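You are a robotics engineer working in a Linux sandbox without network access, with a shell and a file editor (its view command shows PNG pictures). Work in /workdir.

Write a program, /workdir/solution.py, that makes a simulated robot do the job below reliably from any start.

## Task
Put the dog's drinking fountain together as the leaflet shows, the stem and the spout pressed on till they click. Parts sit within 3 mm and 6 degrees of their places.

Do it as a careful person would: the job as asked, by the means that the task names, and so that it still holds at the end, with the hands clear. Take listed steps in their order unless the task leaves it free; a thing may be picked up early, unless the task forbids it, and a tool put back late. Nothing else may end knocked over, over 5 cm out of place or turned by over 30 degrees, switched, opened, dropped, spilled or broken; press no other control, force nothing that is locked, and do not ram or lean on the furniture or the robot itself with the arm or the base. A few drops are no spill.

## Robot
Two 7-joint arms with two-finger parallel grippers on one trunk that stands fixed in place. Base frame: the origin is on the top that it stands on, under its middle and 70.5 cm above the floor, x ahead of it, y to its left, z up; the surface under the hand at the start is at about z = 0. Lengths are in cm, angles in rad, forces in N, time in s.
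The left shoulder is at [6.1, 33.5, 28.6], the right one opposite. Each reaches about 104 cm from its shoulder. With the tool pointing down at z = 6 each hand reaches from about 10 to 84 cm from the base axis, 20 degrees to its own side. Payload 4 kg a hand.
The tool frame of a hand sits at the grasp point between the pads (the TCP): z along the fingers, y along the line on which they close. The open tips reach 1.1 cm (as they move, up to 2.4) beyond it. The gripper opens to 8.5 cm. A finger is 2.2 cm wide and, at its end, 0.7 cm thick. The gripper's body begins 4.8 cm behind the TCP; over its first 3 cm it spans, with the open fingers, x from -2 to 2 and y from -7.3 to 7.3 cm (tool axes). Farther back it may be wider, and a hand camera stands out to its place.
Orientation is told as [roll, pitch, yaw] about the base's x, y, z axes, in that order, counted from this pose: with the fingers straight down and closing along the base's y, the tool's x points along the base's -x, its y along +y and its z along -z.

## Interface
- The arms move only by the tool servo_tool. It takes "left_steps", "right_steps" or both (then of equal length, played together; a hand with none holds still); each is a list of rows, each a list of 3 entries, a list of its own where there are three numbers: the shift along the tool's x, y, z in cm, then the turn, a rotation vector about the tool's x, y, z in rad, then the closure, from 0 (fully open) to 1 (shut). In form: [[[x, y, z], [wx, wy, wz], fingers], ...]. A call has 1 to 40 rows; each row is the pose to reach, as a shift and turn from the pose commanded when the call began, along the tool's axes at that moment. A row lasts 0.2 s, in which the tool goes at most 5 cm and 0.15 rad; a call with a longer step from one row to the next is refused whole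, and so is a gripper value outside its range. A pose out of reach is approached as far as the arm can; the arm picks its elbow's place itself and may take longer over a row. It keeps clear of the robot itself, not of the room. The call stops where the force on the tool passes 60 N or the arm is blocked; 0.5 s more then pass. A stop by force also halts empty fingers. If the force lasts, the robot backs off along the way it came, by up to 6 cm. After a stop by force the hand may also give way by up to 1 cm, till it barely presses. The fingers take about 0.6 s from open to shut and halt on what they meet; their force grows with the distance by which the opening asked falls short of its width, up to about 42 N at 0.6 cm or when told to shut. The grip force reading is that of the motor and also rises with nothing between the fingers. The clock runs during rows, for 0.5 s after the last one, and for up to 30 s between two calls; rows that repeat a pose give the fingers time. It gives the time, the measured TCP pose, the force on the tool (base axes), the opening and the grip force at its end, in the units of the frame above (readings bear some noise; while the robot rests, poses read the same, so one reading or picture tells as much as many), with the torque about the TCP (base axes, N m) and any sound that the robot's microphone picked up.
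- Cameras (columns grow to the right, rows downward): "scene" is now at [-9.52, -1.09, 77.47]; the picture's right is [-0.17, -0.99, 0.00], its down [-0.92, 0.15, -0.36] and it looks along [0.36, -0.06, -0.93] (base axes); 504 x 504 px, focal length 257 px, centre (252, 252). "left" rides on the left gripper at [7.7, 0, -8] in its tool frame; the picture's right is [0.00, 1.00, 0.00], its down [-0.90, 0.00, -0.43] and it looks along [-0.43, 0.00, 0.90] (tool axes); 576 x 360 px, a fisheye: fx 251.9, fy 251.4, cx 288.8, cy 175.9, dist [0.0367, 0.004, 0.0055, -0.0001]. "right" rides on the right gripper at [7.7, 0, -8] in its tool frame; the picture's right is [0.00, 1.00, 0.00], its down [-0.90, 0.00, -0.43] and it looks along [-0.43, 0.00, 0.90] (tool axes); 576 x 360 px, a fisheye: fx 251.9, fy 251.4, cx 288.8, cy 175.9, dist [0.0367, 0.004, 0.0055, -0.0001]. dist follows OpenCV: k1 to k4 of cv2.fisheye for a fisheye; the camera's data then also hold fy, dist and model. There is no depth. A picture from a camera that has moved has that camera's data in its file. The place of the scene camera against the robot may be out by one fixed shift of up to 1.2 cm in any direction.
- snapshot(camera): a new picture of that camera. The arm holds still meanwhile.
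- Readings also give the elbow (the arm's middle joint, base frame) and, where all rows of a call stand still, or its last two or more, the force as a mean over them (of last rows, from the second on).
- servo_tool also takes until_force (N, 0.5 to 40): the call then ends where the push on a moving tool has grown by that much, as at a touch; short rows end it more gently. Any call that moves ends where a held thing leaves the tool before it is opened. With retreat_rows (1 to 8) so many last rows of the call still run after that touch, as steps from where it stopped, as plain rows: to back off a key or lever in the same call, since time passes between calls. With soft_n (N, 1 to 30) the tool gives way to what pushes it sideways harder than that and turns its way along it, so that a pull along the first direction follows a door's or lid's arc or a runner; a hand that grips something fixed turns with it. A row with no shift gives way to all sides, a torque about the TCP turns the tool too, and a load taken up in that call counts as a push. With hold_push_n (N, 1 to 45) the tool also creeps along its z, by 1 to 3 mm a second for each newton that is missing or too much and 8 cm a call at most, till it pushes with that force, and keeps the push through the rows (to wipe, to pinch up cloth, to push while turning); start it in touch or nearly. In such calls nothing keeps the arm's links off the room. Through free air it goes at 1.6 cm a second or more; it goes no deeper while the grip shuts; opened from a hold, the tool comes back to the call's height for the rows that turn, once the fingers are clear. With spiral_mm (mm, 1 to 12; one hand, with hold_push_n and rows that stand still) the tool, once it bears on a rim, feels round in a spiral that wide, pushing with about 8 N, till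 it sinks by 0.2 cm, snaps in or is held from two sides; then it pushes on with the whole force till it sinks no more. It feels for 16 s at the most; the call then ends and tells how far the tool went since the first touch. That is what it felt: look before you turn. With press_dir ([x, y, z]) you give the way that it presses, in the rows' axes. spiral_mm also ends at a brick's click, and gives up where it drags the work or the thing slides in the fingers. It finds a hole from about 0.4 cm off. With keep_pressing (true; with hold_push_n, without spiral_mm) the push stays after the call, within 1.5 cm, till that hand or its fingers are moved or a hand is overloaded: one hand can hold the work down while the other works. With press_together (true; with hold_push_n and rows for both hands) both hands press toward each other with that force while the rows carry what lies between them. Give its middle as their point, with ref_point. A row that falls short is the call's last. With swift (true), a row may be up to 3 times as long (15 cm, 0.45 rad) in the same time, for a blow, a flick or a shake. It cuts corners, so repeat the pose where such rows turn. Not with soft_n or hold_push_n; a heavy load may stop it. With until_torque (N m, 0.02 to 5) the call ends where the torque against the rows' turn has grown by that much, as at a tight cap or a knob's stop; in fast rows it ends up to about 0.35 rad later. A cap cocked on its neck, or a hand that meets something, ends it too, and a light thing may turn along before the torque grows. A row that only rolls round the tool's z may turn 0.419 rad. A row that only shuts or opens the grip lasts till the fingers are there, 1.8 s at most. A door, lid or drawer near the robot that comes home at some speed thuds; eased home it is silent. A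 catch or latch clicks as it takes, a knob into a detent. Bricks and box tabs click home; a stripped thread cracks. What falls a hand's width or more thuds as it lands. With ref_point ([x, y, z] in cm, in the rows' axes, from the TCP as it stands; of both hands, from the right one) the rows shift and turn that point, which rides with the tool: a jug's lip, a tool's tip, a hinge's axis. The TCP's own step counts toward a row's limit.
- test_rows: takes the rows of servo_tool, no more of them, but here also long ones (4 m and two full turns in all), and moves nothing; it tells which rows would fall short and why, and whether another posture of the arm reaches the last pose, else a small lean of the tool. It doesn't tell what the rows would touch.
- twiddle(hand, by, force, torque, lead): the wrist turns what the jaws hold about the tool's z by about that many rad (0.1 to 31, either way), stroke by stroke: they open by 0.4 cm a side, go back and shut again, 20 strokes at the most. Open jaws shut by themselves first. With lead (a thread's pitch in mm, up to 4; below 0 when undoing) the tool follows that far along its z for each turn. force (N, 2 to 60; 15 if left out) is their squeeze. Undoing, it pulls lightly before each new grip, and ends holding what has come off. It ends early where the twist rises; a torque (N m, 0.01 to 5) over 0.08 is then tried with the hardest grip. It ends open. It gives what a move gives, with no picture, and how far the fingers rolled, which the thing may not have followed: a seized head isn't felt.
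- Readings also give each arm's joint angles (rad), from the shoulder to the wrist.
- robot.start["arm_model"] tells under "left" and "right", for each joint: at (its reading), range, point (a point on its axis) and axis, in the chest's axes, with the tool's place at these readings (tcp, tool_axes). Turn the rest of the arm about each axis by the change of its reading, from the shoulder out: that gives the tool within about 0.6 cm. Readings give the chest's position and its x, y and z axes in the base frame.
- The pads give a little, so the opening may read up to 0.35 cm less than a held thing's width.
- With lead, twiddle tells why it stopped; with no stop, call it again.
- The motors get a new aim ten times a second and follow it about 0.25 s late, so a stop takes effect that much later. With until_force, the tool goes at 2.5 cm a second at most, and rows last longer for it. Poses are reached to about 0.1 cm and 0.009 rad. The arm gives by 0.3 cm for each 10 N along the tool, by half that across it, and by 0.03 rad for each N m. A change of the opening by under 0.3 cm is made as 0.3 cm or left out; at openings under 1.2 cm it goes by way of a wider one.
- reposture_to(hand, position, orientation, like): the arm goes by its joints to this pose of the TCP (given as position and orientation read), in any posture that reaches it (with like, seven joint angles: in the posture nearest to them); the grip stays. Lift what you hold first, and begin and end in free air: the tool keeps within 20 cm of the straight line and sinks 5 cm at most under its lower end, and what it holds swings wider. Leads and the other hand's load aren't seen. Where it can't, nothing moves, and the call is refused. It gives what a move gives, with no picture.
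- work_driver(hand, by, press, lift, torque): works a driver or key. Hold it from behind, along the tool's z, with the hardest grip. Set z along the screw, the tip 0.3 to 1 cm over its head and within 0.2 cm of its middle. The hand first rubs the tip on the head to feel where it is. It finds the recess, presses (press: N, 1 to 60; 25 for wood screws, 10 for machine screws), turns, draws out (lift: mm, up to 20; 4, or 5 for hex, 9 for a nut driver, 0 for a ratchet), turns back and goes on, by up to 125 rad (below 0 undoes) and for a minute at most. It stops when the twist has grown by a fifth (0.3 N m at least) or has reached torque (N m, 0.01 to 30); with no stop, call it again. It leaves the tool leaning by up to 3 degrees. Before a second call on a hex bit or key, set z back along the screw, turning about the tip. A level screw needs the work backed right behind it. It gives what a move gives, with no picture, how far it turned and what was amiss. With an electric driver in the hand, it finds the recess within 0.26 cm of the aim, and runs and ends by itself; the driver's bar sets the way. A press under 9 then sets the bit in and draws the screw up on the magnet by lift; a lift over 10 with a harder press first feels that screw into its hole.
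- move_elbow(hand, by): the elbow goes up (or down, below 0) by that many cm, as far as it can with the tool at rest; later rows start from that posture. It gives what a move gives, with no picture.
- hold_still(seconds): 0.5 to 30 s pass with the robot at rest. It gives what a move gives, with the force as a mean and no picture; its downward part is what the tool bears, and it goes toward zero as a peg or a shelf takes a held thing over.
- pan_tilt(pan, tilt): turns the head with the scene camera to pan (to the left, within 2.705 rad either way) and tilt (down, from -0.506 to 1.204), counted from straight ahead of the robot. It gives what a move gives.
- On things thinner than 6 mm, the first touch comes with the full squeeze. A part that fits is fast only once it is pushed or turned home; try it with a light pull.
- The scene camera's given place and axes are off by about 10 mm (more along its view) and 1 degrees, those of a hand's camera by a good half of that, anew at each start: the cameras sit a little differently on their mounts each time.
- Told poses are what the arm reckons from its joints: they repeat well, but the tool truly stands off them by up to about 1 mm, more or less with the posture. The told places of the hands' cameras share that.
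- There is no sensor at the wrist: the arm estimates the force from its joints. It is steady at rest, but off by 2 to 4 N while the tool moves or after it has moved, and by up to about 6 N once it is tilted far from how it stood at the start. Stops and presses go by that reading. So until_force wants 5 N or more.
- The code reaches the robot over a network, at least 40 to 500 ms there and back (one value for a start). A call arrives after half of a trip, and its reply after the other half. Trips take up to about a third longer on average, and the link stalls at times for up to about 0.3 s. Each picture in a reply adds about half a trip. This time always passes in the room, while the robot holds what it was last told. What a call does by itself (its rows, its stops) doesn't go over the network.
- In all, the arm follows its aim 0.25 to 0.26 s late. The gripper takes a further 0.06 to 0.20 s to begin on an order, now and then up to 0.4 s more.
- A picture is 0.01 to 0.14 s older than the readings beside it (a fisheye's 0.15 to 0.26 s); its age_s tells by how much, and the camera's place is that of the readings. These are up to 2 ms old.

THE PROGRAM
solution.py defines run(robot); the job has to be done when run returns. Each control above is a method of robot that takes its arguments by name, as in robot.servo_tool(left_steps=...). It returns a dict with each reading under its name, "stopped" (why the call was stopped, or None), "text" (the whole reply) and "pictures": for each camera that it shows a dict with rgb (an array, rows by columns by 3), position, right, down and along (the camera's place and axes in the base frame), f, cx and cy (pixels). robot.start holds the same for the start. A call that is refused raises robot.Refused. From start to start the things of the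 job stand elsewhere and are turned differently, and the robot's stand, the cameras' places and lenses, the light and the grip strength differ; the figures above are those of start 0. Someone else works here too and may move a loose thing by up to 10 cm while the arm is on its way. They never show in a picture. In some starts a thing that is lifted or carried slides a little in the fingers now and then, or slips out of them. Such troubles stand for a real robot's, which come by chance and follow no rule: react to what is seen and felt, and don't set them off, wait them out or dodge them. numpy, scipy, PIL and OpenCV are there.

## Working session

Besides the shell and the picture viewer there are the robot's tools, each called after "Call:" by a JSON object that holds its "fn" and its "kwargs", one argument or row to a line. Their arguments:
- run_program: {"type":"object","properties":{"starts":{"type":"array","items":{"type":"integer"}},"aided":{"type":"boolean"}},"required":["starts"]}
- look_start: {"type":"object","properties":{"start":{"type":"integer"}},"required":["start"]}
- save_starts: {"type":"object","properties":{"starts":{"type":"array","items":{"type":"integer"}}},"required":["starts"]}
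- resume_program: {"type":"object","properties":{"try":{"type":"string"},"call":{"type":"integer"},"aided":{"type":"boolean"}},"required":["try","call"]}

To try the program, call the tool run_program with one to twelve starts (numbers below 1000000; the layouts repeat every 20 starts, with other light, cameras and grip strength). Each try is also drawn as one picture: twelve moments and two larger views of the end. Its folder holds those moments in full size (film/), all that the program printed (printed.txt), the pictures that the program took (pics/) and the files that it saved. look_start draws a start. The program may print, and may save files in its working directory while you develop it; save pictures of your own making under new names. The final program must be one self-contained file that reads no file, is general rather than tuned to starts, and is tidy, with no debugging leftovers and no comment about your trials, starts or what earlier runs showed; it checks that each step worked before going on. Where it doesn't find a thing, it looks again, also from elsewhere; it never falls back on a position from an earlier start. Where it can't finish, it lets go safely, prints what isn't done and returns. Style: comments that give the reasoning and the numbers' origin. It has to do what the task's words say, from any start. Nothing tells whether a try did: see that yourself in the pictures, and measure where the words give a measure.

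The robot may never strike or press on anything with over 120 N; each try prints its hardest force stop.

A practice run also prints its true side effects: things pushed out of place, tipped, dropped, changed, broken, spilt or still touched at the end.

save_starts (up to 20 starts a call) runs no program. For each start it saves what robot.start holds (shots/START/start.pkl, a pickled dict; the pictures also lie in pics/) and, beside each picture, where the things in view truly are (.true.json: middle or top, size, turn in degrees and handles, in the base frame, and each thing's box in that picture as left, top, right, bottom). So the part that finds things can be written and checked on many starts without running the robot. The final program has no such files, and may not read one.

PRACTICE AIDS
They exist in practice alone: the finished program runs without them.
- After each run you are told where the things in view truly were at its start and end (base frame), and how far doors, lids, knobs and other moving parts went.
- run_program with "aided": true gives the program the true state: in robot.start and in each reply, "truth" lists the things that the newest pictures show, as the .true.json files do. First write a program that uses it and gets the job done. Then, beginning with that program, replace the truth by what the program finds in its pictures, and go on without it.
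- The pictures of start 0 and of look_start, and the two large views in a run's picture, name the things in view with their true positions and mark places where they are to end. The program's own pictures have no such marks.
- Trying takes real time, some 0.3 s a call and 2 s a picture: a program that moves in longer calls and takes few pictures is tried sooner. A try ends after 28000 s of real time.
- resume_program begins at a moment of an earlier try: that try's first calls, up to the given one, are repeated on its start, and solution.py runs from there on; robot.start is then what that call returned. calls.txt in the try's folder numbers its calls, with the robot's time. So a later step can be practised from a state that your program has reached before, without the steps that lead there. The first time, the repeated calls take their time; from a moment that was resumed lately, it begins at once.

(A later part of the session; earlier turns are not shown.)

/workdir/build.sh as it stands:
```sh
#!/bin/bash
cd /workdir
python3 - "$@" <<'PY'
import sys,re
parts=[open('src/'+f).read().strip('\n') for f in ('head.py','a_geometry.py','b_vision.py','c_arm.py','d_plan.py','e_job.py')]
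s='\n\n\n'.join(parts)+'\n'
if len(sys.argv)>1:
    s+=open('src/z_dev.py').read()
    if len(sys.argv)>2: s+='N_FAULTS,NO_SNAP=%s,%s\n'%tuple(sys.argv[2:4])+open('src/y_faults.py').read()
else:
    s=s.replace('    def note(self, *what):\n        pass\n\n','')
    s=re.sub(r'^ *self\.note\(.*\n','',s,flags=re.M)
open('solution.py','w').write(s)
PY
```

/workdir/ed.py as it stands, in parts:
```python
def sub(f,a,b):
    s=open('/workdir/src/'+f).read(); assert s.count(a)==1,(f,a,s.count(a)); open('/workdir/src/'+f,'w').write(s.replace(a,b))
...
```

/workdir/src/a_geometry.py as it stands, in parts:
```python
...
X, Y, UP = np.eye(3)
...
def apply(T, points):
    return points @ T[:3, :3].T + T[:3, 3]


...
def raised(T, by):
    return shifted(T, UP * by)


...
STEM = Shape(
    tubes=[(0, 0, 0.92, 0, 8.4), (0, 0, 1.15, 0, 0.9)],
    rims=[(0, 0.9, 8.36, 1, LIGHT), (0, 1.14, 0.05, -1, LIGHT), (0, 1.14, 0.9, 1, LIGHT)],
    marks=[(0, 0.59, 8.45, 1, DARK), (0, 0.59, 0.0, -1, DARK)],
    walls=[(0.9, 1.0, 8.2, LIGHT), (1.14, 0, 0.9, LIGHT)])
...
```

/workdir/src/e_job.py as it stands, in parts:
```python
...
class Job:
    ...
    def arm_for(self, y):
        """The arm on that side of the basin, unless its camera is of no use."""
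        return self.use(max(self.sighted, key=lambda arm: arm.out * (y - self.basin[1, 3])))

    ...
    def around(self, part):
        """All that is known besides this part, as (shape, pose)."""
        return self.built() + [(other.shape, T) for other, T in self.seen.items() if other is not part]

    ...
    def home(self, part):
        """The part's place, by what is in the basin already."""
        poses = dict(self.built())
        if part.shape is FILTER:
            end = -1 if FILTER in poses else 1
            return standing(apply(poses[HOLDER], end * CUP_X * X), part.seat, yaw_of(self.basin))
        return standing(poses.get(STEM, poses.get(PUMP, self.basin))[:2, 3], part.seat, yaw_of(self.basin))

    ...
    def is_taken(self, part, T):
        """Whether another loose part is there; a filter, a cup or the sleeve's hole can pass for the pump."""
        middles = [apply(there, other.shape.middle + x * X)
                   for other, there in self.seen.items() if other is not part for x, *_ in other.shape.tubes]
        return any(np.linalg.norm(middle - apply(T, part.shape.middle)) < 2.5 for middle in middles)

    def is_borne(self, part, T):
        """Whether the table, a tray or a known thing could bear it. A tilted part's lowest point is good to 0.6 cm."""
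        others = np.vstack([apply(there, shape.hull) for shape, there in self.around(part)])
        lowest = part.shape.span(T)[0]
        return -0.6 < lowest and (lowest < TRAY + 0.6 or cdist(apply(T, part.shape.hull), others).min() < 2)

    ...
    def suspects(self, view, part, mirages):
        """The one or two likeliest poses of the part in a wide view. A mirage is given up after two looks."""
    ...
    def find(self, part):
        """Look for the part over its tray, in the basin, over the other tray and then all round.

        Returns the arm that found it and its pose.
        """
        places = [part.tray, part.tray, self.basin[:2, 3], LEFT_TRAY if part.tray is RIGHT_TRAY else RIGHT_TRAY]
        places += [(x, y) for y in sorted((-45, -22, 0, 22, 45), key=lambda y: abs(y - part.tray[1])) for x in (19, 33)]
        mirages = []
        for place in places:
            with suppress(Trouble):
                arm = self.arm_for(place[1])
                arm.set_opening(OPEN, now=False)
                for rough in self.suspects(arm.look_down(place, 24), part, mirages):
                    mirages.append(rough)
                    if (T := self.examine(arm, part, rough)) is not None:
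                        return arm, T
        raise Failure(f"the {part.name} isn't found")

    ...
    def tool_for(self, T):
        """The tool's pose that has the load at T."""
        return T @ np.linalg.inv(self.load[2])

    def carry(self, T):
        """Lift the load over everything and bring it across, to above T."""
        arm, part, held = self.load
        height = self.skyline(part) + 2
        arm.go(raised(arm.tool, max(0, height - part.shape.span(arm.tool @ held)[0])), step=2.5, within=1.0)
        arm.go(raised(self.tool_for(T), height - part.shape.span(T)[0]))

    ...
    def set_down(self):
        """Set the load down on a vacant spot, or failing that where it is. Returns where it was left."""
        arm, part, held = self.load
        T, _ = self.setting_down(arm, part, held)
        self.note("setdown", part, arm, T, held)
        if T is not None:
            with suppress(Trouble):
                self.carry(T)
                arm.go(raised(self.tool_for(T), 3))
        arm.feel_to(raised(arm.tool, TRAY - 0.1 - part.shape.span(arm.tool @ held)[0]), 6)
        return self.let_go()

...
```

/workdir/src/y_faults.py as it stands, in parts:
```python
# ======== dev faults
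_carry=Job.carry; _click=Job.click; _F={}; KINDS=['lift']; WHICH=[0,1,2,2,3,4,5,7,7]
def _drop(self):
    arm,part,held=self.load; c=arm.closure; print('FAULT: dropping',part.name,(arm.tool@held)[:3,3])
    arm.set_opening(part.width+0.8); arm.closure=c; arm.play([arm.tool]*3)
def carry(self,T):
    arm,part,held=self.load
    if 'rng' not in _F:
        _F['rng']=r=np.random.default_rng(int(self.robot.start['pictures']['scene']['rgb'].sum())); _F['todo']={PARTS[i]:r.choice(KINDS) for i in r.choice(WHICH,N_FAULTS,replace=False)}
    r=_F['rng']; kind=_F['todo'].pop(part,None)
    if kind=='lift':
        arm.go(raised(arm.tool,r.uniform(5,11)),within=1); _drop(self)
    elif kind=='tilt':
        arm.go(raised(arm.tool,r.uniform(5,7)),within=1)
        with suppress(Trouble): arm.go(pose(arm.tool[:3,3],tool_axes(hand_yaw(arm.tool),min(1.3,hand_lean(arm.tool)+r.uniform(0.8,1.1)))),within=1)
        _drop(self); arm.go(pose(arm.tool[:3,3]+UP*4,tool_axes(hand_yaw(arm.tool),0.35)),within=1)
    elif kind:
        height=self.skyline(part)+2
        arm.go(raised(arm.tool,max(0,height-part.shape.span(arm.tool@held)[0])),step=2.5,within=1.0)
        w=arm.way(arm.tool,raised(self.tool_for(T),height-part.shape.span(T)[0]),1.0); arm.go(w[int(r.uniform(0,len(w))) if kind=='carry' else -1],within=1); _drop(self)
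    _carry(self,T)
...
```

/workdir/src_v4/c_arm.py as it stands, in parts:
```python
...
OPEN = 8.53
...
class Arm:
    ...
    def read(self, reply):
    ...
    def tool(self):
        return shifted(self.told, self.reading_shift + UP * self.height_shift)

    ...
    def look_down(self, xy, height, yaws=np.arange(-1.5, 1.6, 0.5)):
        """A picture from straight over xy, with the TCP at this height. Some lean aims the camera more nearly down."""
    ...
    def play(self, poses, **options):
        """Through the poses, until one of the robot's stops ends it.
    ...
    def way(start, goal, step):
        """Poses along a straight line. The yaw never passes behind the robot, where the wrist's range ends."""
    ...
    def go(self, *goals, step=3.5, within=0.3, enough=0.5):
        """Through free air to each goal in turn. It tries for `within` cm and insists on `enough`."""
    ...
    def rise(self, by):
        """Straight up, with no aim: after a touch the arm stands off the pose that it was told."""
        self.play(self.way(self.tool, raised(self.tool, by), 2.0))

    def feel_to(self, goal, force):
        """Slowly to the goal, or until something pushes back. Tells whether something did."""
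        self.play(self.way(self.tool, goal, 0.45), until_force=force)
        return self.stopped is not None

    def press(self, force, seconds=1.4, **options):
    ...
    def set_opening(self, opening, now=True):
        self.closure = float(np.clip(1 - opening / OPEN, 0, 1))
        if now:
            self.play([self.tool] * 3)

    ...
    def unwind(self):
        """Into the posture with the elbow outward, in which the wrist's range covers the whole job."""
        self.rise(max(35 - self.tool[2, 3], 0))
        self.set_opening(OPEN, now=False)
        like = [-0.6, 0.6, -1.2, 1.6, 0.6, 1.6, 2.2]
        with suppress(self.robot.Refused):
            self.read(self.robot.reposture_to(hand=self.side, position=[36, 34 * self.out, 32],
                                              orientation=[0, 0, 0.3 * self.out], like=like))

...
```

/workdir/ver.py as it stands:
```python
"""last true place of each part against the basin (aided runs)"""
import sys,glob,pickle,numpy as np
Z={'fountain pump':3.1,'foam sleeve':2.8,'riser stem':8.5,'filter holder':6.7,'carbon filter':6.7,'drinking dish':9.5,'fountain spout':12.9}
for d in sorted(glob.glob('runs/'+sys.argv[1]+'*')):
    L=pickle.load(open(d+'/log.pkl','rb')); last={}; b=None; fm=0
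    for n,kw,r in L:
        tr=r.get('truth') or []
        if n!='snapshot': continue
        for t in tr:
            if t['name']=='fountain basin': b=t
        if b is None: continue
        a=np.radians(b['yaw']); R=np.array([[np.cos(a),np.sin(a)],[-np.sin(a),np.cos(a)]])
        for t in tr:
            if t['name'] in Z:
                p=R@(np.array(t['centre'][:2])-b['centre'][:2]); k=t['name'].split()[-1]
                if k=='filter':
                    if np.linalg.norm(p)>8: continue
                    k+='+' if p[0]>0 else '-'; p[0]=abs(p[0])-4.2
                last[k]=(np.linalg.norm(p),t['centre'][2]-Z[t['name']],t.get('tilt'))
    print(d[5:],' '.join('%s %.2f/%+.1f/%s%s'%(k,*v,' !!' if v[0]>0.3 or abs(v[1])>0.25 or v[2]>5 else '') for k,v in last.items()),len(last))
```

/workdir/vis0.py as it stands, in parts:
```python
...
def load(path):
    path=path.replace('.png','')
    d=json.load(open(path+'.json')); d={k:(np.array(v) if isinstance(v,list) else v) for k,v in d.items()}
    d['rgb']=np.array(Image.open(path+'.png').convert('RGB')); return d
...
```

```bash
cd /workdir; python3 - <<'E'
import pickle
L=pickle.load(open('runs/029_start2523/log.pkl','rb'))
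for i in range(238,250):
    n,kw,r=L[i]
    print(i,n,{k:(len(v) if isinstance(v,list) else v) for k,v in kw.items()},r.get('time'),r.get('left_position'),r.get('left_orientation'),r.get('left_force'),r.get('left_width'),r.get('stopped'),r.get('left_joint angles'))
E
```

```text
238 servo_tool {'left_steps': 11, 'until_force': 8} 431.7 [21.02, -23.52, 3.1] [0.038, -0.599, -0.203] [-2.0, -2.9, -2.1] 5.84 None [-1.422, -0.965, -2.878, 1.497, 0.606, 0.705, 1.288]
239 snapshot {'camera': 'left'} None None None None None None None
240 servo_tool {'left_steps': 3} 433.4 [21.01, -23.5, 3.06] [0.037, -0.599, -0.203] [-2.1, -2.8, -1.9] 4.2 None [-1.421, -0.965, -2.876, 1.499, 0.606, 0.703, 1.286]
241 servo_tool {'left_steps': 7} 435.6 [21.01, -23.54, 17.44] [0.037, -0.599, -0.203] [-4.0, -1.3, -3.2] 4.2 None [-1.319, -0.761, -2.69, 1.414, 0.354, 0.922, 1.627]
242 servo_tool {'left_steps': 17} 439.4 [21.25, 22.83, 17.5] [0.003, 0.789, 0.854] [-0.1, 0.8, -1.8] 4.2 None [-3.06, -0.431, -2.663, 2.267, -0.501, 1.307, 3.065]
243 servo_tool {'left_steps': 3} 440.2 [21.28, 23.03, 17.69] [0.012, 0.792, 0.869] [-1.4, 1.4, -1.2] 4.2 None [-3.061, -0.429, -2.656, 2.264, -0.497, 1.318, 3.058]
244 servo_tool {'left_steps': 3} 441.0 [21.36, 23.19, 17.71] [0.014, 0.794, 0.878] [-0.1, 1.4, -1.4] 4.2 None [-3.068, -0.433, -2.651, 2.262, -0.497, 1.319, 3.061]
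245 servo_tool {'left_steps': 32, 'until_force': 6} 442.1 [21.36, 23.04, 16.99] [0.031, 0.79, 0.89] [-0.8, 3.3, -0.8] 4.2 None [-3.056, -0.452, -2.653, 2.267, -0.508, 1.3, 3.06]
246 servo_tool {'left_steps': 3} 443.5 [21.36, 23.04, 16.99] [0.031, 0.791, 0.888] [-0.9, 3.2, -0.7] 5.76 None [-3.056, -0.452, -2.653, 2.267, -0.508, 1.3, 3.061]
247 servo_tool {'left_steps': 2} 444.5 [21.4, 23.06, 20.03] [0.03, 0.789, 0.888] [-0.4, 1.9, -3.4] 5.76 None [-2.934, -0.391, -2.505, 2.229, -0.489, 1.417, 3.033]
248 servo_tool {'left_steps': 11} 447.3 [20.57, 24.89, 21.41] [-0.007, 0.178, 0.0] [-0.4, 0.2, -2.1] 8.52 None [-2.283, 0.087, -2.597, 2.283, -0.019, 1.1, 2.831]
249 snapshot {'camera': 'left'} None None None None None None None
```

```bash
cd /workdir; cat ed.py; cp -r src src_v5; python3 - <<'E'
from ed import *
sub(c,'''        self.play(self.way(self.tool, goal, 0.45), until_force=force)
        return self.stopped is not None
''','''        for _ in range(20):   # at a joint's limit a row falls short, which ends the call
            self.play(self.way(self.tool, goal, 0.45), until_force=force)
            if self.stopped or self.tool[2, 3] < goal[2, 3] + 0.5:
                break
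        return self.stopped is not None
''')
sub(c,'''        self.rise(max(35 - self.tool[2, 3], 0))
        self.set_opening(OPEN, now=False)
''','''        self.rise(max(35 - self.tool[2, 3], 0))
''')
sub(j,'''        """Whether another loose part is there; a filter, a cup or the sleeve's hole can pass for the pump."""
        middles = [apply(there, other.shape.middle + x * X)
                   for other, there in self.seen.items() if other is not part for x, *_ in other.shape.tubes]
        return any(np.linalg.norm(middle - apply(T, part.shape.middle)) < 2.5 for middle in middles)
''','''        """Whether another part is there; the pump, a filter, a cup and the sleeve's hole can pass for one another.

        Only in its own place does a part sit in or round the others.
        """
        others = [(other.shape, there) for other, there in self.seen.items() if other is not part]
        if np.linalg.norm(apply(T, part.shape.middle) - apply(self.home(part), part.shape.middle)) > 2.5:
            others += [(other.shape, self.basin @ there) for other, there in self.placed.items()]
        middles = [apply(there, shape.middle + x * X) for shape, there in others for x, *_ in shape.tubes]
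        return any(np.linalg.norm(middle - apply(T, part.shape.middle)) < 2.5 for middle in middles)
''')
sub(j,'''        others = np.vstack([apply(there, shape.hull) for shape, there in self.around(part)])
''','''        pegs = [apply(spot, UP) for owner, spot in self.spots.items() if owner.shape is STEM]
        others = np.vstack([apply(there, shape.hull) for shape, there in self.around(part)] + pegs)
''')
sub(j,'''        """Whether the table, a tray or a known thing could bear it. A tilted part's lowest point is good to 0.6 cm."""
''','''        """Whether the table, a tray, the stem's peg or a known thing could bear it.

        A tilted part's lowest point is good to 0.6 cm.
        """
''')
sub(j,'''        if T is not None:
            with suppress(Trouble):
                self.carry(T)
                arm.go(raised(self.tool_for(T), 3))
        arm.feel_to(''','''        for unwound in (False, True) if T is not None else ():
            with suppress(Trouble):
                if unwound:
                    arm.unwind()
                self.carry(T)
                arm.go(raised(self.tool_for(T), 3))
                break
        arm.feel_to(''')
E
grep -n "def set_down" -A16 src/e_job.py; grep -n "closure\|set_opening" src/*.py | grep -v y_faults
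```

```text
def sub(f,a,b):
    s=open('/workdir/src/'+f).read(); assert s.count(a)==1,(f,a,s.count(a)); open('/workdir/src/'+f,'w').write(s.replace(a,b))
g,v,c,p,j,z='a_geometry.py','b_vision.py','c_arm.py','d_plan.py','e_job.py','z_dev.py'
439:    def set_down(self):
440-        """Set the load down on a vacant spot, or failing that where it is. Returns where it was left."""
441-        arm, part, held = self.load
442-        T, _ = self.setting_down(arm, part, held)
443-        self.note("setdown", part, arm, T, held)
444-        for unwound in (False, True) if T is not None else ():
445-            with suppress(Trouble):
446-                if unwound:
447-                    arm.unwind()
448-                self.carry(T)
449-                arm.go(raised(self.tool_for(T), 3))
450-                break
451-        arm.feel_to(raised(arm.tool, TRAY - 0.1 - part.shape.span(arm.tool @ held)[0]), 6)
452-        return self.let_go()
453-
454-    def measure_mates(self, view, in_hand):
455-        """Refine the places of what the next part goes onto, from a picture that has them in plain view."""
src/c_arm.py:38:        self.closure = float(np.clip(1 - self.opening / OPEN, 0, 1))
src/c_arm.py:82:        return [[step[:3, 3].tolist(), Rotation.from_matrix(step[:3, :3]).as_rotvec().tolist(), self.closure]
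src/c_arm.py:149:    def set_opening(self, opening, now=True):
src/c_arm.py:150:        self.closure = float(np.clip(1 - opening / OPEN, 0, 1))
src/e_job.py:109:                arm.set_opening(OPEN, now=False)
src/e_job.py:116:                    arm.set_opening(opening, now=False)
src/e_job.py:249:                arm.set_opening(OPEN, now=False)
src/e_job.py:260:        arm.set_opening(OPEN, now=False)
src/e_job.py:360:        self.use(arm).set_opening(part.width + ROOM, now=False)
src/e_job.py:374:        arm.set_opening(part.width - 0.35 if part.soft else 0)
src/e_job.py:376:            arm.set_opening(part.width + ROOM)
src/e_job.py:435:        arm.set_opening(part.width + ROOM)
src/e_job.py:526:        arm.set_opening(0, now=False)
```

```bash
cd /workdir; grep -n -B3 -A8 "def unwind" src_v1/c_arm.py src_v2/c_arm.py | cut -c1-170 | head -40; python3 - <<'E'
from ed import *
sub(j,'''        for unwound in (False, True) if T is not None else ():
            with suppress(Trouble):
                if unwound:
                    arm.unwind()
''','''        for attempt in range(0 if T is None else 2):
            with suppress(Trouble):
                if attempt:   # a reach across the table may have wound the arm into its stops
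                    arm.unwind()
''')
E
python3 - <<'E'
import pickle,glob
# does the grip stay in a reposture?
n=0
for d in sorted(glob.glob('/workdir/runs/029*')):
    L=pickle.load(open(d+'/log.pkl','rb')); last={}
    for nme,kw,r in L:
        if nme=='reposture_to': print(d[-9:],kw['hand'],last.get(kw['hand']),r[kw['hand']+'_width'],end=' | ')
        for h in ('left','right'):
            if h+'_width' in r: last[h]=r[h+'_width']
    print()
E
```

```text
src_v1/c_arm.py-112-        if now:
src_v1/c_arm.py-113-            self.play([self.tool] * 3)
src_v1/c_arm.py-114-
src_v1/c_arm.py:115:    def unwind(self):
src_v1/c_arm.py-116-        """Into the posture with the elbow outward, in which the wrist's range covers the whole job."""
src_v1/c_arm.py-117-        self.rise(max(35 - self.tool[2, 3], 0))
src_v1/c_arm.py-118-        self.set_opening(OPEN, now=False)
src_v1/c_arm.py-119-        like = [-0.6, 0.6, -1.2, 1.6, 0.6, 1.6, 2.2]
src_v1/c_arm.py-120-        self.read(self.robot.reposture_to(hand=self.side, position=[38, 30 * self.out, 32],
src_v1/c_arm.py-121-                                          orientation=[0, 0, 0.3 * self.out], like=like))
src_v1/c_arm.py-122-
src_v1/c_arm.py-123-    def park(self):
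--
src_v2/c_arm.py-130-        """The elbow wanders as the hand moves. Past the top it winds the shoulder into its stop."""
src_v2/c_arm.py-131-        return self.joints[1] < 0.15 or not 0.15 < self.swing() < 1.3
src_v2/c_arm.py-132-
src_v2/c_arm.py:133:    def unwind(self):
src_v2/c_arm.py-134-        """Into the posture with the elbow outward, in which the wrist's range covers the whole job."""
src_v2/c_arm.py-135-        self.rise(max(35 - self.tool[2, 3], 0))
src_v2/c_arm.py-136-        self.set_opening(OPEN, now=False)
src_v2/c_arm.py-137-        like = [-0.6, 0.6, -1.2, 1.6, 0.6, 1.6, 2.2]
src_v2/c_arm.py-138-        self.read(self.robot.reposture_to(hand=self.side, position=[36, 34 * self.out, 32],
src_v2/c_arm.py-139-                                          orientation=[0, 0, 0.3 * self.out], like=like))
src_v2/c_arm.py-140-
src_v2/c_arm.py-141-    def park(self):
start2037 right 8.51 8.51 | start2037 left 8.51 8.51 | start2037 right 5.83 5.83 | 
start2523 right 8.52 8.52 | start2523 left 8.52 8.52 | start2523 left 8.52 8.52 | start2523 right 5.84 5.84 | start2523 left 8.52 8.52 | start2523 right 8.52 8.52 | start2523 left 8.52 8.52 | start2523 left 8.52 8.52 | 
start2646 right 8.53 8.53 | start2646 left 8.53 8.53 | 
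9_start34 right 8.5 8.5 | 9_start34 left 8.5 8.5 | 9_start34 left 8.5 8.5 | 9_start34 left 8.5 8.5 | 
```

```bash
cd /workdir; ./build.sh dev 3 0; python3 -c "import solution"
```

```text
(no output)
```

Call:
{"fn": "run_program", "kwargs": {
  "starts": [34,2523,2769,2892],
  "aided": true
}}

```text
start 34: the program ran to its end; ended at 489 s after 290 calls; force stops 0; side effects: none; picture: runs/030_start34/film.png
truly, at the start (base frame, cm): fountain basin middle [23.3, -11.4, 3.5], turned -89.0 degrees; fountain pump middle [19.9, 23.6, 2.7], turned -93.0 degrees; foam sleeve middle [20.4, 33.0, 1.6], turned -93.0 degrees; filter holder middle [30.0, 29.0, 1.9], turned -93.0 degrees; drinking dish middle [24.9, -46.7, 1.7], turned -94.0 degrees; carbon filter middle [21.3, -31.9, 1.5], turned -94.0 degrees; carbon filter middle [30.3, -32.5, 1.5], turned -94.0 degrees; riser stem middle [19.4, 15.6, 4.7], turned -93.0 degrees; fountain spout middle [29.4, 14.5, 2.0], turned -93.0 degrees; fountain leaflet middle [49.0, 18.0, 13.3], turned -90.0 degrees; filter tray middle [25.2, -41.7, 0.6], turned -94.0 degrees; coffee dripper middle [45.7, -67.8, 15.9], turned 170.0 degrees; coffee pad middle [35.0, -62.5, 1.8], turned 0.0 degrees; coffee pad middle [35.0, -62.5, 0.6], turned 0.0 degrees; coffee carafe middle [45.4, -67.7, 5.8], turned 170.0 degrees
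truly, at the end (base frame, cm): fountain basin middle [23.3, -11.4, 3.5], turned -89.0 degrees; filter holder middle [23.4, -11.4, 6.7], turned -89.0 degrees; drinking dish middle [23.4, -11.4, 9.5], turned -34.0 degrees; carbon filter middle [23.4, -15.6, 6.7], turned -165.0 degrees; riser stem middle [23.4, -11.3, 8.5], turned -60.0 degrees; fountain spout middle [23.4, -11.3, 12.9], turned -94.0 degrees; coffee dripper middle [45.7, -67.8, 15.9], turned 170.0 degrees; coffee pad middle [35.0, -62.5, 1.8], turned 0.0 degrees; filter tray middle [25.2, -41.7, 0.6], turned -94.0 degrees; coffee mill crank middle [24.0, -78.7, 19.8], turned to 0.0 degrees (shut 0.0, open 360.0); coffee pad middle [35.0, -62.5, 0.6], turned 0.0 degrees; coffee mill middle [24.0, -72.0, 8.3], turned -90.0 degrees; coffee carafe middle [45.4, -67.7, 5.8], turned 170.0 degrees; coffee mill drawer middle [21.8, -72.0, 3.2], slid to 0.0 (shut 0.0, open 7.5); pump tray middle [25.0, 25.3, 1.2], turned -93.0 degrees; fountain leaflet middle [49.0, 18.0, 13.3], turned -90.0 degrees
truly, parts that move: coffee mill crank turns from 0 (shut) to 360 (open) degrees: 0 at the start, 0 to 0 on the way, 0 at the end; coffee mill drawer slides from 0 (shut) to 75 (open) mm: 0 at the start, 0 to 0 on the way, 0 at the end
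FAULT: dropping foam sleeve [20.28 33.14  5.46]
the foam sleeve has left the fingers
FAULT: dropping filter holder [29.96 29.05  7.62]
the filter holder has left the fingers
FAULT: dropping second filter [ 21.34 -31.98   7.51]
the second filter has left the fingers
lowest elbow 47.6 cpu 85 t 488.9

start 2523: the program ran to its end; ended at 529 s after 303 calls; force stops 0; side effects: none; picture: runs/030_start2523/film.png
truly, at the start (base frame, cm): fountain basin middle [24.5, -7.4, 3.5], turned -90.0 degrees; fountain pump middle [20.4, 27.9, 2.7], turned -90.0 degrees; foam sleeve middle [20.4, 37.4, 1.6], turned -90.0 degrees; filter holder middle [30.2, 33.9, 1.9], turned -90.0 degrees; drinking dish middle [25.2, -39.6, 1.7], turned -92.0 degrees; carbon filter middle [21.1, -25.0, 1.5], turned -92.0 degrees; carbon filter middle [30.1, -25.2, 1.5], turned -92.0 degrees; riser stem middle [20.3, 19.9, 4.7], turned -90.0 degrees; fountain spout middle [30.3, 19.4, 2.0], turned -90.0 degrees; fountain leaflet middle [48.4, 24.2, 13.3], turned -89.0 degrees; filter tray middle [25.3, -34.6, 0.6], turned -92.0 degrees; coffee dripper middle [45.7, -62.8, 15.9], turned 170.0 degrees; coffee pad middle [35.0, -57.5, 1.8], turned 0.0 degrees; coffee pad middle [35.0, -57.5, 0.6], turned 0.0 degrees; coffee carafe middle [45.4, -62.7, 5.8], turned 170.0 degrees; pump tray middle [25.4, 29.9, 1.2], turned -90.0 degrees
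truly, at the end (base frame, cm): fountain basin middle [24.1, -7.4, 3.5], turned -90.0 degrees; foam sleeve middle [24.2, -7.4, 2.8], turned -88.0 degrees; filter holder middle [24.1, -7.5, 6.7], turned -90.0 degrees; drinking dish middle [24.2, -7.5, 9.5], turned -61.0 degrees; carbon filter middle [24.0, -11.7, 6.7], turned -178.0 degrees; riser stem middle [24.2, -7.5, 8.5], turned -44.0 degrees; fountain spout middle [24.2, -7.5, 12.9], turned -90.0 degrees; coffee dripper middle [45.7, -62.8, 15.9], turned 170.0 degrees; coffee mill crank middle [24.0, -73.7, 19.8], turned to 0.0 degrees (shut 0.0, open 360.0); coffee pad middle [35.0, -57.5, 1.8], turned 0.0 degrees; coffee pad middle [35.0, -57.5, 0.6], turned 0.0 degrees; coffee mill middle [24.0, -67.0, 8.3], turned -90.0 degrees; coffee carafe middle [45.4, -62.7, 5.8], turned 170.0 degrees; coffee mill drawer middle [21.8, -67.0, 3.2], slid to 0.0 (shut 0.0, open 7.5); filter tray middle [25.3, -34.6, 0.6], turned -92.0 degrees; pump tray middle [25.3, 29.9, 1.2], turned -90.0 degrees
truly, parts that move: coffee mill drawer slides from 0 (shut) to 75 (open) mm: 0 at the start, 0 to 0 on the way, 0 at the end; coffee mill crank turns from 0 (shut) to 360 (open) degrees: 0 at the start, 0 to 0 on the way, 0 at the end
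FAULT: dropping pump [20.42 28.02  8.86]
the pump has left the fingers
the pump isn't where it was seen
FAULT: dropping filter holder [30.2  33.99  5.81]
the filter holder has left the fingers
FAULT: dropping second filter [ 21.42 -24.88   7.38]
the second filter has left the fingers
lowest elbow 46.9 cpu 113 t 529.0

start 2769: the program ran to its end; ended at 592 s after 325 calls; force stops 0; side effects: none; picture: runs/030_start2769/film.png
truly, at the start (base frame, cm): fountain basin middle [24.9, -6.2, 3.5], turned -86.0 degrees; fountain pump middle [19.7, 27.3, 2.7], turned -93.0 degrees; foam sleeve middle [20.2, 36.8, 1.6], turned -93.0 degrees; filter holder middle [29.8, 32.8, 1.9], turned -93.0 degrees; drinking dish middle [24.6, -42.1, 1.7], turned -90.0 degrees; carbon filter middle [20.1, -27.7, 1.5], turned -90.0 degrees; carbon filter middle [29.1, -27.6, 1.5], turned -90.0 degrees; riser stem middle [19.2, 19.4, 4.7], turned -93.0 degrees; fountain spout middle [29.2, 18.3, 2.0], turned -93.0 degrees; fountain leaflet middle [48.9, 23.6, 13.3], turned -91.0 degrees; coffee dripper middle [45.7, -62.8, 15.9], turned 170.0 degrees; filter tray middle [24.6, -37.1, 0.6], turned -90.0 degrees; coffee pad middle [35.0, -57.5, 1.8], turned 0.0 degrees; coffee carafe middle [45.4, -62.7, 5.8], turned 170.0 degrees; coffee pad middle [35.0, -57.5, 0.6], turned 0.0 degrees; pump tray middle [24.8, 29.0, 1.2], turned -93.0 degrees
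truly, at the end (base frame, cm): fountain basin middle [24.9, -6.2, 3.5], turned -86.0 degrees; filter holder middle [25.0, -6.2, 6.7], turned -86.0 degrees; drinking dish middle [24.9, -6.3, 9.5], turned -45.0 degrees; carbon filter middle [25.3, -10.5, 6.7], turned -147.0 degrees; riser stem middle [25.0, -6.3, 8.5], turned -52.0 degrees; fountain spout middle [25.0, -6.3, 12.9], turned -100.0 degrees; coffee dripper middle [45.7, -62.8, 15.9], turned 170.0 degrees; coffee mill crank middle [24.0, -73.7, 19.8], turned to 0.0 degrees (shut 0.0, open 360.0); coffee pad middle [35.0, -57.5, 1.8], turned 0.0 degrees; coffee pad middle [35.0, -57.5, 0.6], turned 0.0 degrees; coffee mill middle [24.0, -67.0, 8.3], turned -90.0 degrees; coffee carafe middle [45.4, -62.7, 5.8], turned 170.0 degrees; filter tray middle [24.6, -37.1, 0.6], turned -90.0 degrees; coffee mill drawer middle [21.8, -67.0, 3.2], slid to 0.0 (shut 0.0, open 7.5); pump tray middle [24.8, 29.0, 1.2], turned -93.0 degrees; fountain leaflet middle [48.9, 23.6, 13.3], turned -91.0 degrees
truly, parts that move: coffee mill crank turns from 0 (shut) to 360 (open) degrees: 0 at the start, 0 to 0 on the way, 0 at the end; coffee mill drawer slides from 0 (shut) to 75 (open) mm: 0 at the start, 0 to 0 on the way, 0 at the end
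FAULT: dropping stem [19.23 19.3   8.04]
the stem has left the fingers
FAULT: dropping filter holder [29.88 32.79  5.57]
the filter holder has left the fingers
FAULT: dropping spout [29.21 18.29 10.71]
the spout has left the fingers
lowest elbow 48.91 cpu 173 t 591.6

start 2892: the program ran to its end; ended at 577 s after 292 calls; force stops 0; side effects: none; picture: runs/030_start2892/film.png
truly, at the start (base frame, cm): fountain basin middle [29.5, -9.6, 3.5], turned -77.0 degrees; fountain pump middle [23.4, 22.7, 2.7], turned -99.0 degrees; foam sleeve middle [24.9, 32.1, 1.6], turned -99.0 degrees; filter holder middle [34.0, 27.1, 1.9], turned -99.0 degrees; drinking dish middle [31.5, -46.7, 1.7], turned -90.0 degrees; carbon filter middle [27.1, -32.2, 1.5], turned -90.0 degrees; carbon filter middle [36.1, -32.2, 1.5], turned -90.0 degrees; riser stem middle [22.2, 14.8, 4.7], turned -99.0 degrees; fountain spout middle [32.0, 12.8, 2.0], turned -99.0 degrees; fountain leaflet middle [53.4, 19.3, 13.3], turned -89.0 degrees; filter tray middle [31.6, -41.7, 0.6], turned -90.0 degrees; pump tray middle [28.7, 23.9, 1.2], turned -99.0 degrees
truly, at the end (base frame, cm): fountain basin middle [29.5, -9.7, 3.5], turned -77.0 degrees; foam sleeve middle [29.5, -9.7, 2.8], turned -112.0 degrees; filter holder middle [29.5, -9.7, 6.7], turned -77.0 degrees; drinking dish middle [29.4, -9.8, 9.5], turned -48.0 degrees; carbon filter middle [30.5, -13.8, 6.7], turned -147.0 degrees; riser stem middle [29.5, -9.7, 8.5], turned -75.0 degrees; fountain spout middle [29.5, -9.7, 12.9], turned -97.0 degrees; filter tray middle [31.6, -41.7, 0.6], turned -90.0 degrees; coffee dripper middle [50.7, -67.8, 15.9], turned 170.0 degrees; coffee mill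 crank middle [29.0, -78.7, 19.8], turned to 0.0 degrees (shut 0.0, open 360.0); coffee pad middle [40.0, -62.5, 1.8], turned 0.0 degrees; coffee pad middle [40.0, -62.5, 0.6], turned 0.0 degrees; coffee mill middle [29.0, -72.0, 8.3], turned -90.0 degrees; coffee mill drawer middle [26.8, -72.0, 3.2], slid to 0.0 (shut 0.0, open 7.5); coffee carafe middle [50.4, -67.7, 5.8], turned 170.0 degrees; pump tray middle [28.7, 23.9, 1.2], turned -99.0 degrees
truly, parts that move: coffee mill drawer slides from 0 (shut) to 75 (open) mm: 0 at the start, 0 to 0 on the way, 0 at the end; coffee mill crank turns from 0 (shut) to 360 (open) degrees: 0 at the start, 0 to 0 on the way, 0 at the end
FAULT: dropping stem [22.22 14.76  8.92]
the stem has left the fingers
FAULT: dropping filter holder [34.09 27.13  5.86]
the filter holder has left the fingers
FAULT: dropping spout [31.96 12.74  6.23]
the spout has left the fingers
lowest elbow 50.59 cpu 92 t 576.9
```

```bash
cd /workdir; ls runs | tail -5; python3 ver.py 030; for s in 2769 2892; do echo == $s; sed -n '/FAULT: dropping stem/,/FAULT: dropping filter/p' runs/030_start$s/dev.txt | cut -c1-150 | head -32; done
```

```text
029_start34
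030_start2523
030_start2769
030_start2892
030_start34
030_start2523 pump 0.14/+0.0/0 sleeve 0.10/+0.0/0 holder 0.10/+0.0/0 dish 0.14/+0.0/0 stem 0.14/+0.0/0 spout 0.14/+0.0/0 filter+ 0.14/+0.0/0 filter- 0.10/+0.0/0 8
030_start2769 pump 0.14/+0.0/0 sleeve 0.10/+0.0/0 holder 0.10/+0.0/0 dish 0.10/+0.0/0 stem 0.14/+0.0/0 spout 0.14/+0.0/0 filter+ 0.15/+0.0/0 filter- 0.14/+0.0/0 8
030_start2892 pump 0.00/+0.0/0 sleeve 0.00/+0.0/0 holder 0.00/+0.0/0 dish 0.14/+0.0/0 stem 0.00/+0.0/0 spout 0.00/+0.0/0 filter+ 0.06/+0.0/0 filter- 0.12/+0.0/0 8
030_start34 pump 0.14/+0.0/0 sleeve 0.00/+0.0/0 holder 0.10/+0.0/0 dish 0.10/+0.0/0 stem 0.14/+0.0/0 spout 0.14/+0.0/0 filter+ 0.03/+0.0/0 filter- 0.17/+0.0/0 8
== 2769
FAULT: dropping stem [19.23 19.3   8.04]
  .90 grip stem 0.00 [-0.82 -0.05  5.2 ] err [ 11.49 -26.67   9.33] tilt 1/19
the stem has left the fingers
  .92 spot filter holder 0.90 [29.84 32.75  0.4 ] err [ 0.04 -0.05  0.  ] tilt 0/0 yaw -0.4
  .92 spot spout 1.00 [29.19 18.3   0.4 ] err [-0.01 -0.   -0.05] tilt 0/0
  .96 close stem 0.04 [15.14 19.75  2.23] err [-7.34 -0.78 -4.48] tilt 104/19
  .98 explore stem 0.26 [ 5.34 21.4  -0.83] err [-8.91  1.02 -5.86] tilt 81/19
  .102 close stem 0.09 [15.74 21.25  2.34] err [-6.11 -1.45 -4.07] tilt 100/19
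  .104 explore stem 0.31 [15.1  23.6   1.49] err [-3.26 -0.96 -4.78] tilt 98/19
  .106 spot filter holder 0.91 [29.86 32.76  0.4 ] err [ 0.06 -0.04  0.  ] tilt 0/0 yaw -0.4
  .106 spot spout 1.00 [29.18 18.31  0.4 ] err [-0.02  0.01 -0.05] tilt 0/0
  .110 close stem 0.11 [40.75 43.83  0.84] err [22.84 22.47 -0.8 ] tilt 15/19
  .112 explore stem 0.40 [40.52 36.33  0.39] err [22.21 20.12 -5.23] tilt 89/19
  .116 close stem 0.23 [15.55 19.28  1.35] err [-1.8   0.03 -0.45] tilt 22/19
  .118 explore stem 0.90 [19.26 19.24  1.71] err [ 0.04 -0.05 -0.02] tilt 19/19
  .118 plan stem left yaw -0.93 lean 0.22 cost 4.61 [18.71 19.97  6.94]
  .120 confirm stem 0.95 [19.28 19.25  1.71] err [ 0.06 -0.04 -0.02] tilt 19/19
  .122 confirm stem 0.94 [19.26 19.31  1.71] err [ 0.03  0.01 -0.02] tilt 19/19
  .123 setdown stem left ('yaw 0.00 lean 0.56 tilt 0.00', array([19.72, 27.37,  0.4 ]))
  .133 close stem 0.96 [19.62 27.22  0.38] err [ 0.02  0.04 -0.12] tilt 0/0
  .135 explore stem 0.97 [19.62 27.23  0.36] err [ 0.02  0.05 -0.14] tilt 0/0
  .135 plan stem left yaw -0.00 lean 0.37 cost 1.34 [20.18 27.28  5.66]
  .137 confirm stem 0.90 [19.66 27.24  0.4 ] err [ 0.06  0.04 -0.1 ] tilt 0/0
  .139 confirm stem 0.87 [19.61 27.24  0.4 ] err [ 0.01  0.04 -0.1 ] tilt 0/0
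  .143 grip stem 0.85 [-1.39 -0.03  5.11] err [-0.06  0.   -0.08] tilt 1/0
  .143 basin  1.00 [24.92 -6.16 -0.01] err [0.02 0.04] yaw 0.4
  .145 grip stem 0.79 [-1.42 -0.03  5.19] err [-0.01  0.01 -0.07] tilt 1/0
  .147 down stem short 0.10 F [ 1.8 -0.2  2. ] at [24.97 -6.21  4.3 ] yaw 0.00 lean 0.37
  .148 pressed stem 15
   #149 t=310.6 ['heard: snap']
  .149 pressed stem 25
  .156 basin  0.98 [24.98 -6.17 -0.01] err [0.08 0.03] yaw 0.4
== 2892
FAULT: dropping stem [22.22 14.76  8.92]
   #87 t=165.9 ['heard: thud']
  .91 grip stem 0.23 [-0.02 -0.04  5.25] err [ 12.46 -24.45  10.12] tilt 1/0
the stem has left the fingers
  .93 spot filter holder 0.90 [34.05 27.07  0.4 ] err [ 0.05 -0.03  0.  ] tilt 0/0 yaw 0.2
  .93 spot stem 0.99 [22.17 14.81  0.4 ] err [-0.03  0.01 -0.1 ] tilt 0/0
  .93 spot spout 1.00 [32.01 12.76  0.4 ] err [ 0.01 -0.04 -0.05] tilt 0/0
  .97 close stem 0.96 [22.15 14.79  0.49] err [-0.03 -0.   -0.01] tilt 0/0
  .99 explore stem 0.97 [22.19 14.8   0.4 ] err [-0.01 -0.   -0.1 ] tilt 0/0
  .99 plan stem left yaw -0.26 lean -0.00 cost 0.57 [22.19 14.81  5.51]
  .101 confirm stem 0.97 [22.19 14.79  0.4 ] err [-0.01 -0.01 -0.1 ] tilt 0/0
  .103 confirm stem 0.96 [22.2 14.8  0.4] err [-0.   0.  -0.1] tilt 0/0
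  .107 grip stem 0.97 [ 0.02 -0.    5.12] err [-0.    0.03 -0.01] tilt 1/0
  .107 basin  0.97 [29.51 -9.67  0.02] err [ 0.01 -0.07] yaw 0.0
  .109 grip stem 1.00 [ 0.03 -0.    5.11] err [ 0.03 -0.03 -0.04] tilt 1/0
  .113 down stem short 0.16 F [0.6 0.1 1.2] at [29.52 -9.67  4.36] yaw -0.00 lean 0.00
  .114 pressed stem 15
  .115 pressed stem 25
   #116 t=229.5 ['heard: snap']
  .116 pressed stem 35
  .123 basin  0.99 [29.51 -9.68  0.02] err [0.01 0.02] yaw 0.0
  .123 close stem 0.94 [29.42 -9.66  4.26] err [ 0.04  0.03 -0.04] tilt 0/0
  .125 basin  0.98 [29.47 -9.71  0.  ] err [-0.03 -0.01] yaw -0.0
  .127 spot filter holder 0.89 [34.07 27.05  0.4 ] err [ 0.07 -0.05  0.  ] tilt 0/0 yaw 0.2
  .127 spot spout 1.00 [32.02 12.73  0.4 ] err [ 0.02 -0.07 -0.05] tilt 0/0
  .131 close filter holder 0.90 [34.08 27.12  0.48] err [0.07 0.02 0.08] tilt 0/0 yaw 0.1
  .131 plan filter holder left yaw 1.42 lean -0.00 cost 0.77 [34.07 27.12  3.94]
  .133 confirm filter holder 0.88 [34.06 27.19  0.4 ] err [0.06 0.09 0.  ] tilt 0/0 yaw 0.1
  .135 confirm filter holder 0.84 [34.02 27.18  0.4 ] err [0.02 0.08 0.  ] tilt 0/0 yaw 0.1
FAULT: dropping filter holder [34.09 27.13  5.86]
```

```bash
cd /workdir; python3 - <<'E'
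from ed import *
sub(j,'''        mirages = []
        for place in places:
            with suppress(Trouble):
                arm = self.arm_for(place[1])
                arm.set_opening(OPEN, now=False)
                for rough in self.suspects(arm.look_down(place, 24), part, mirages):
''','''        # What slips out of the fingers mostly comes down where it was taken from, so that gets a close look too.
        mirages, origin = [], [self.spots[part]] if part in self.spots else []
        for place in places:
            with suppress(Trouble):
                arm = self.arm_for(place[1])
                arm.set_opening(OPEN, now=False)
                roughs, origin = self.suspects(arm.look_down(place, 24), part, mirages) + origin, []
                for rough in roughs:
''')
s=open('src/y_faults.py').read()
s=s.replace("WHICH=[0,1,2,2,3,4,5,7,7]","WHICH=[0,2,6]")
s=s.replace("arm.go(raised(arm.tool,r.uniform(5,11)),within=1); _drop(self)","arm.go(raised(arm.tool,r.uniform(*{'stem':(6,12),'dish':(3,9)}.get(part.name,(4,10)))),within=1); _drop(self)")
open('src/y_faults.py','w').write(s)
E
./build.sh dev 3 0; python3 -c "import solution"
```

```text
(no output)
```

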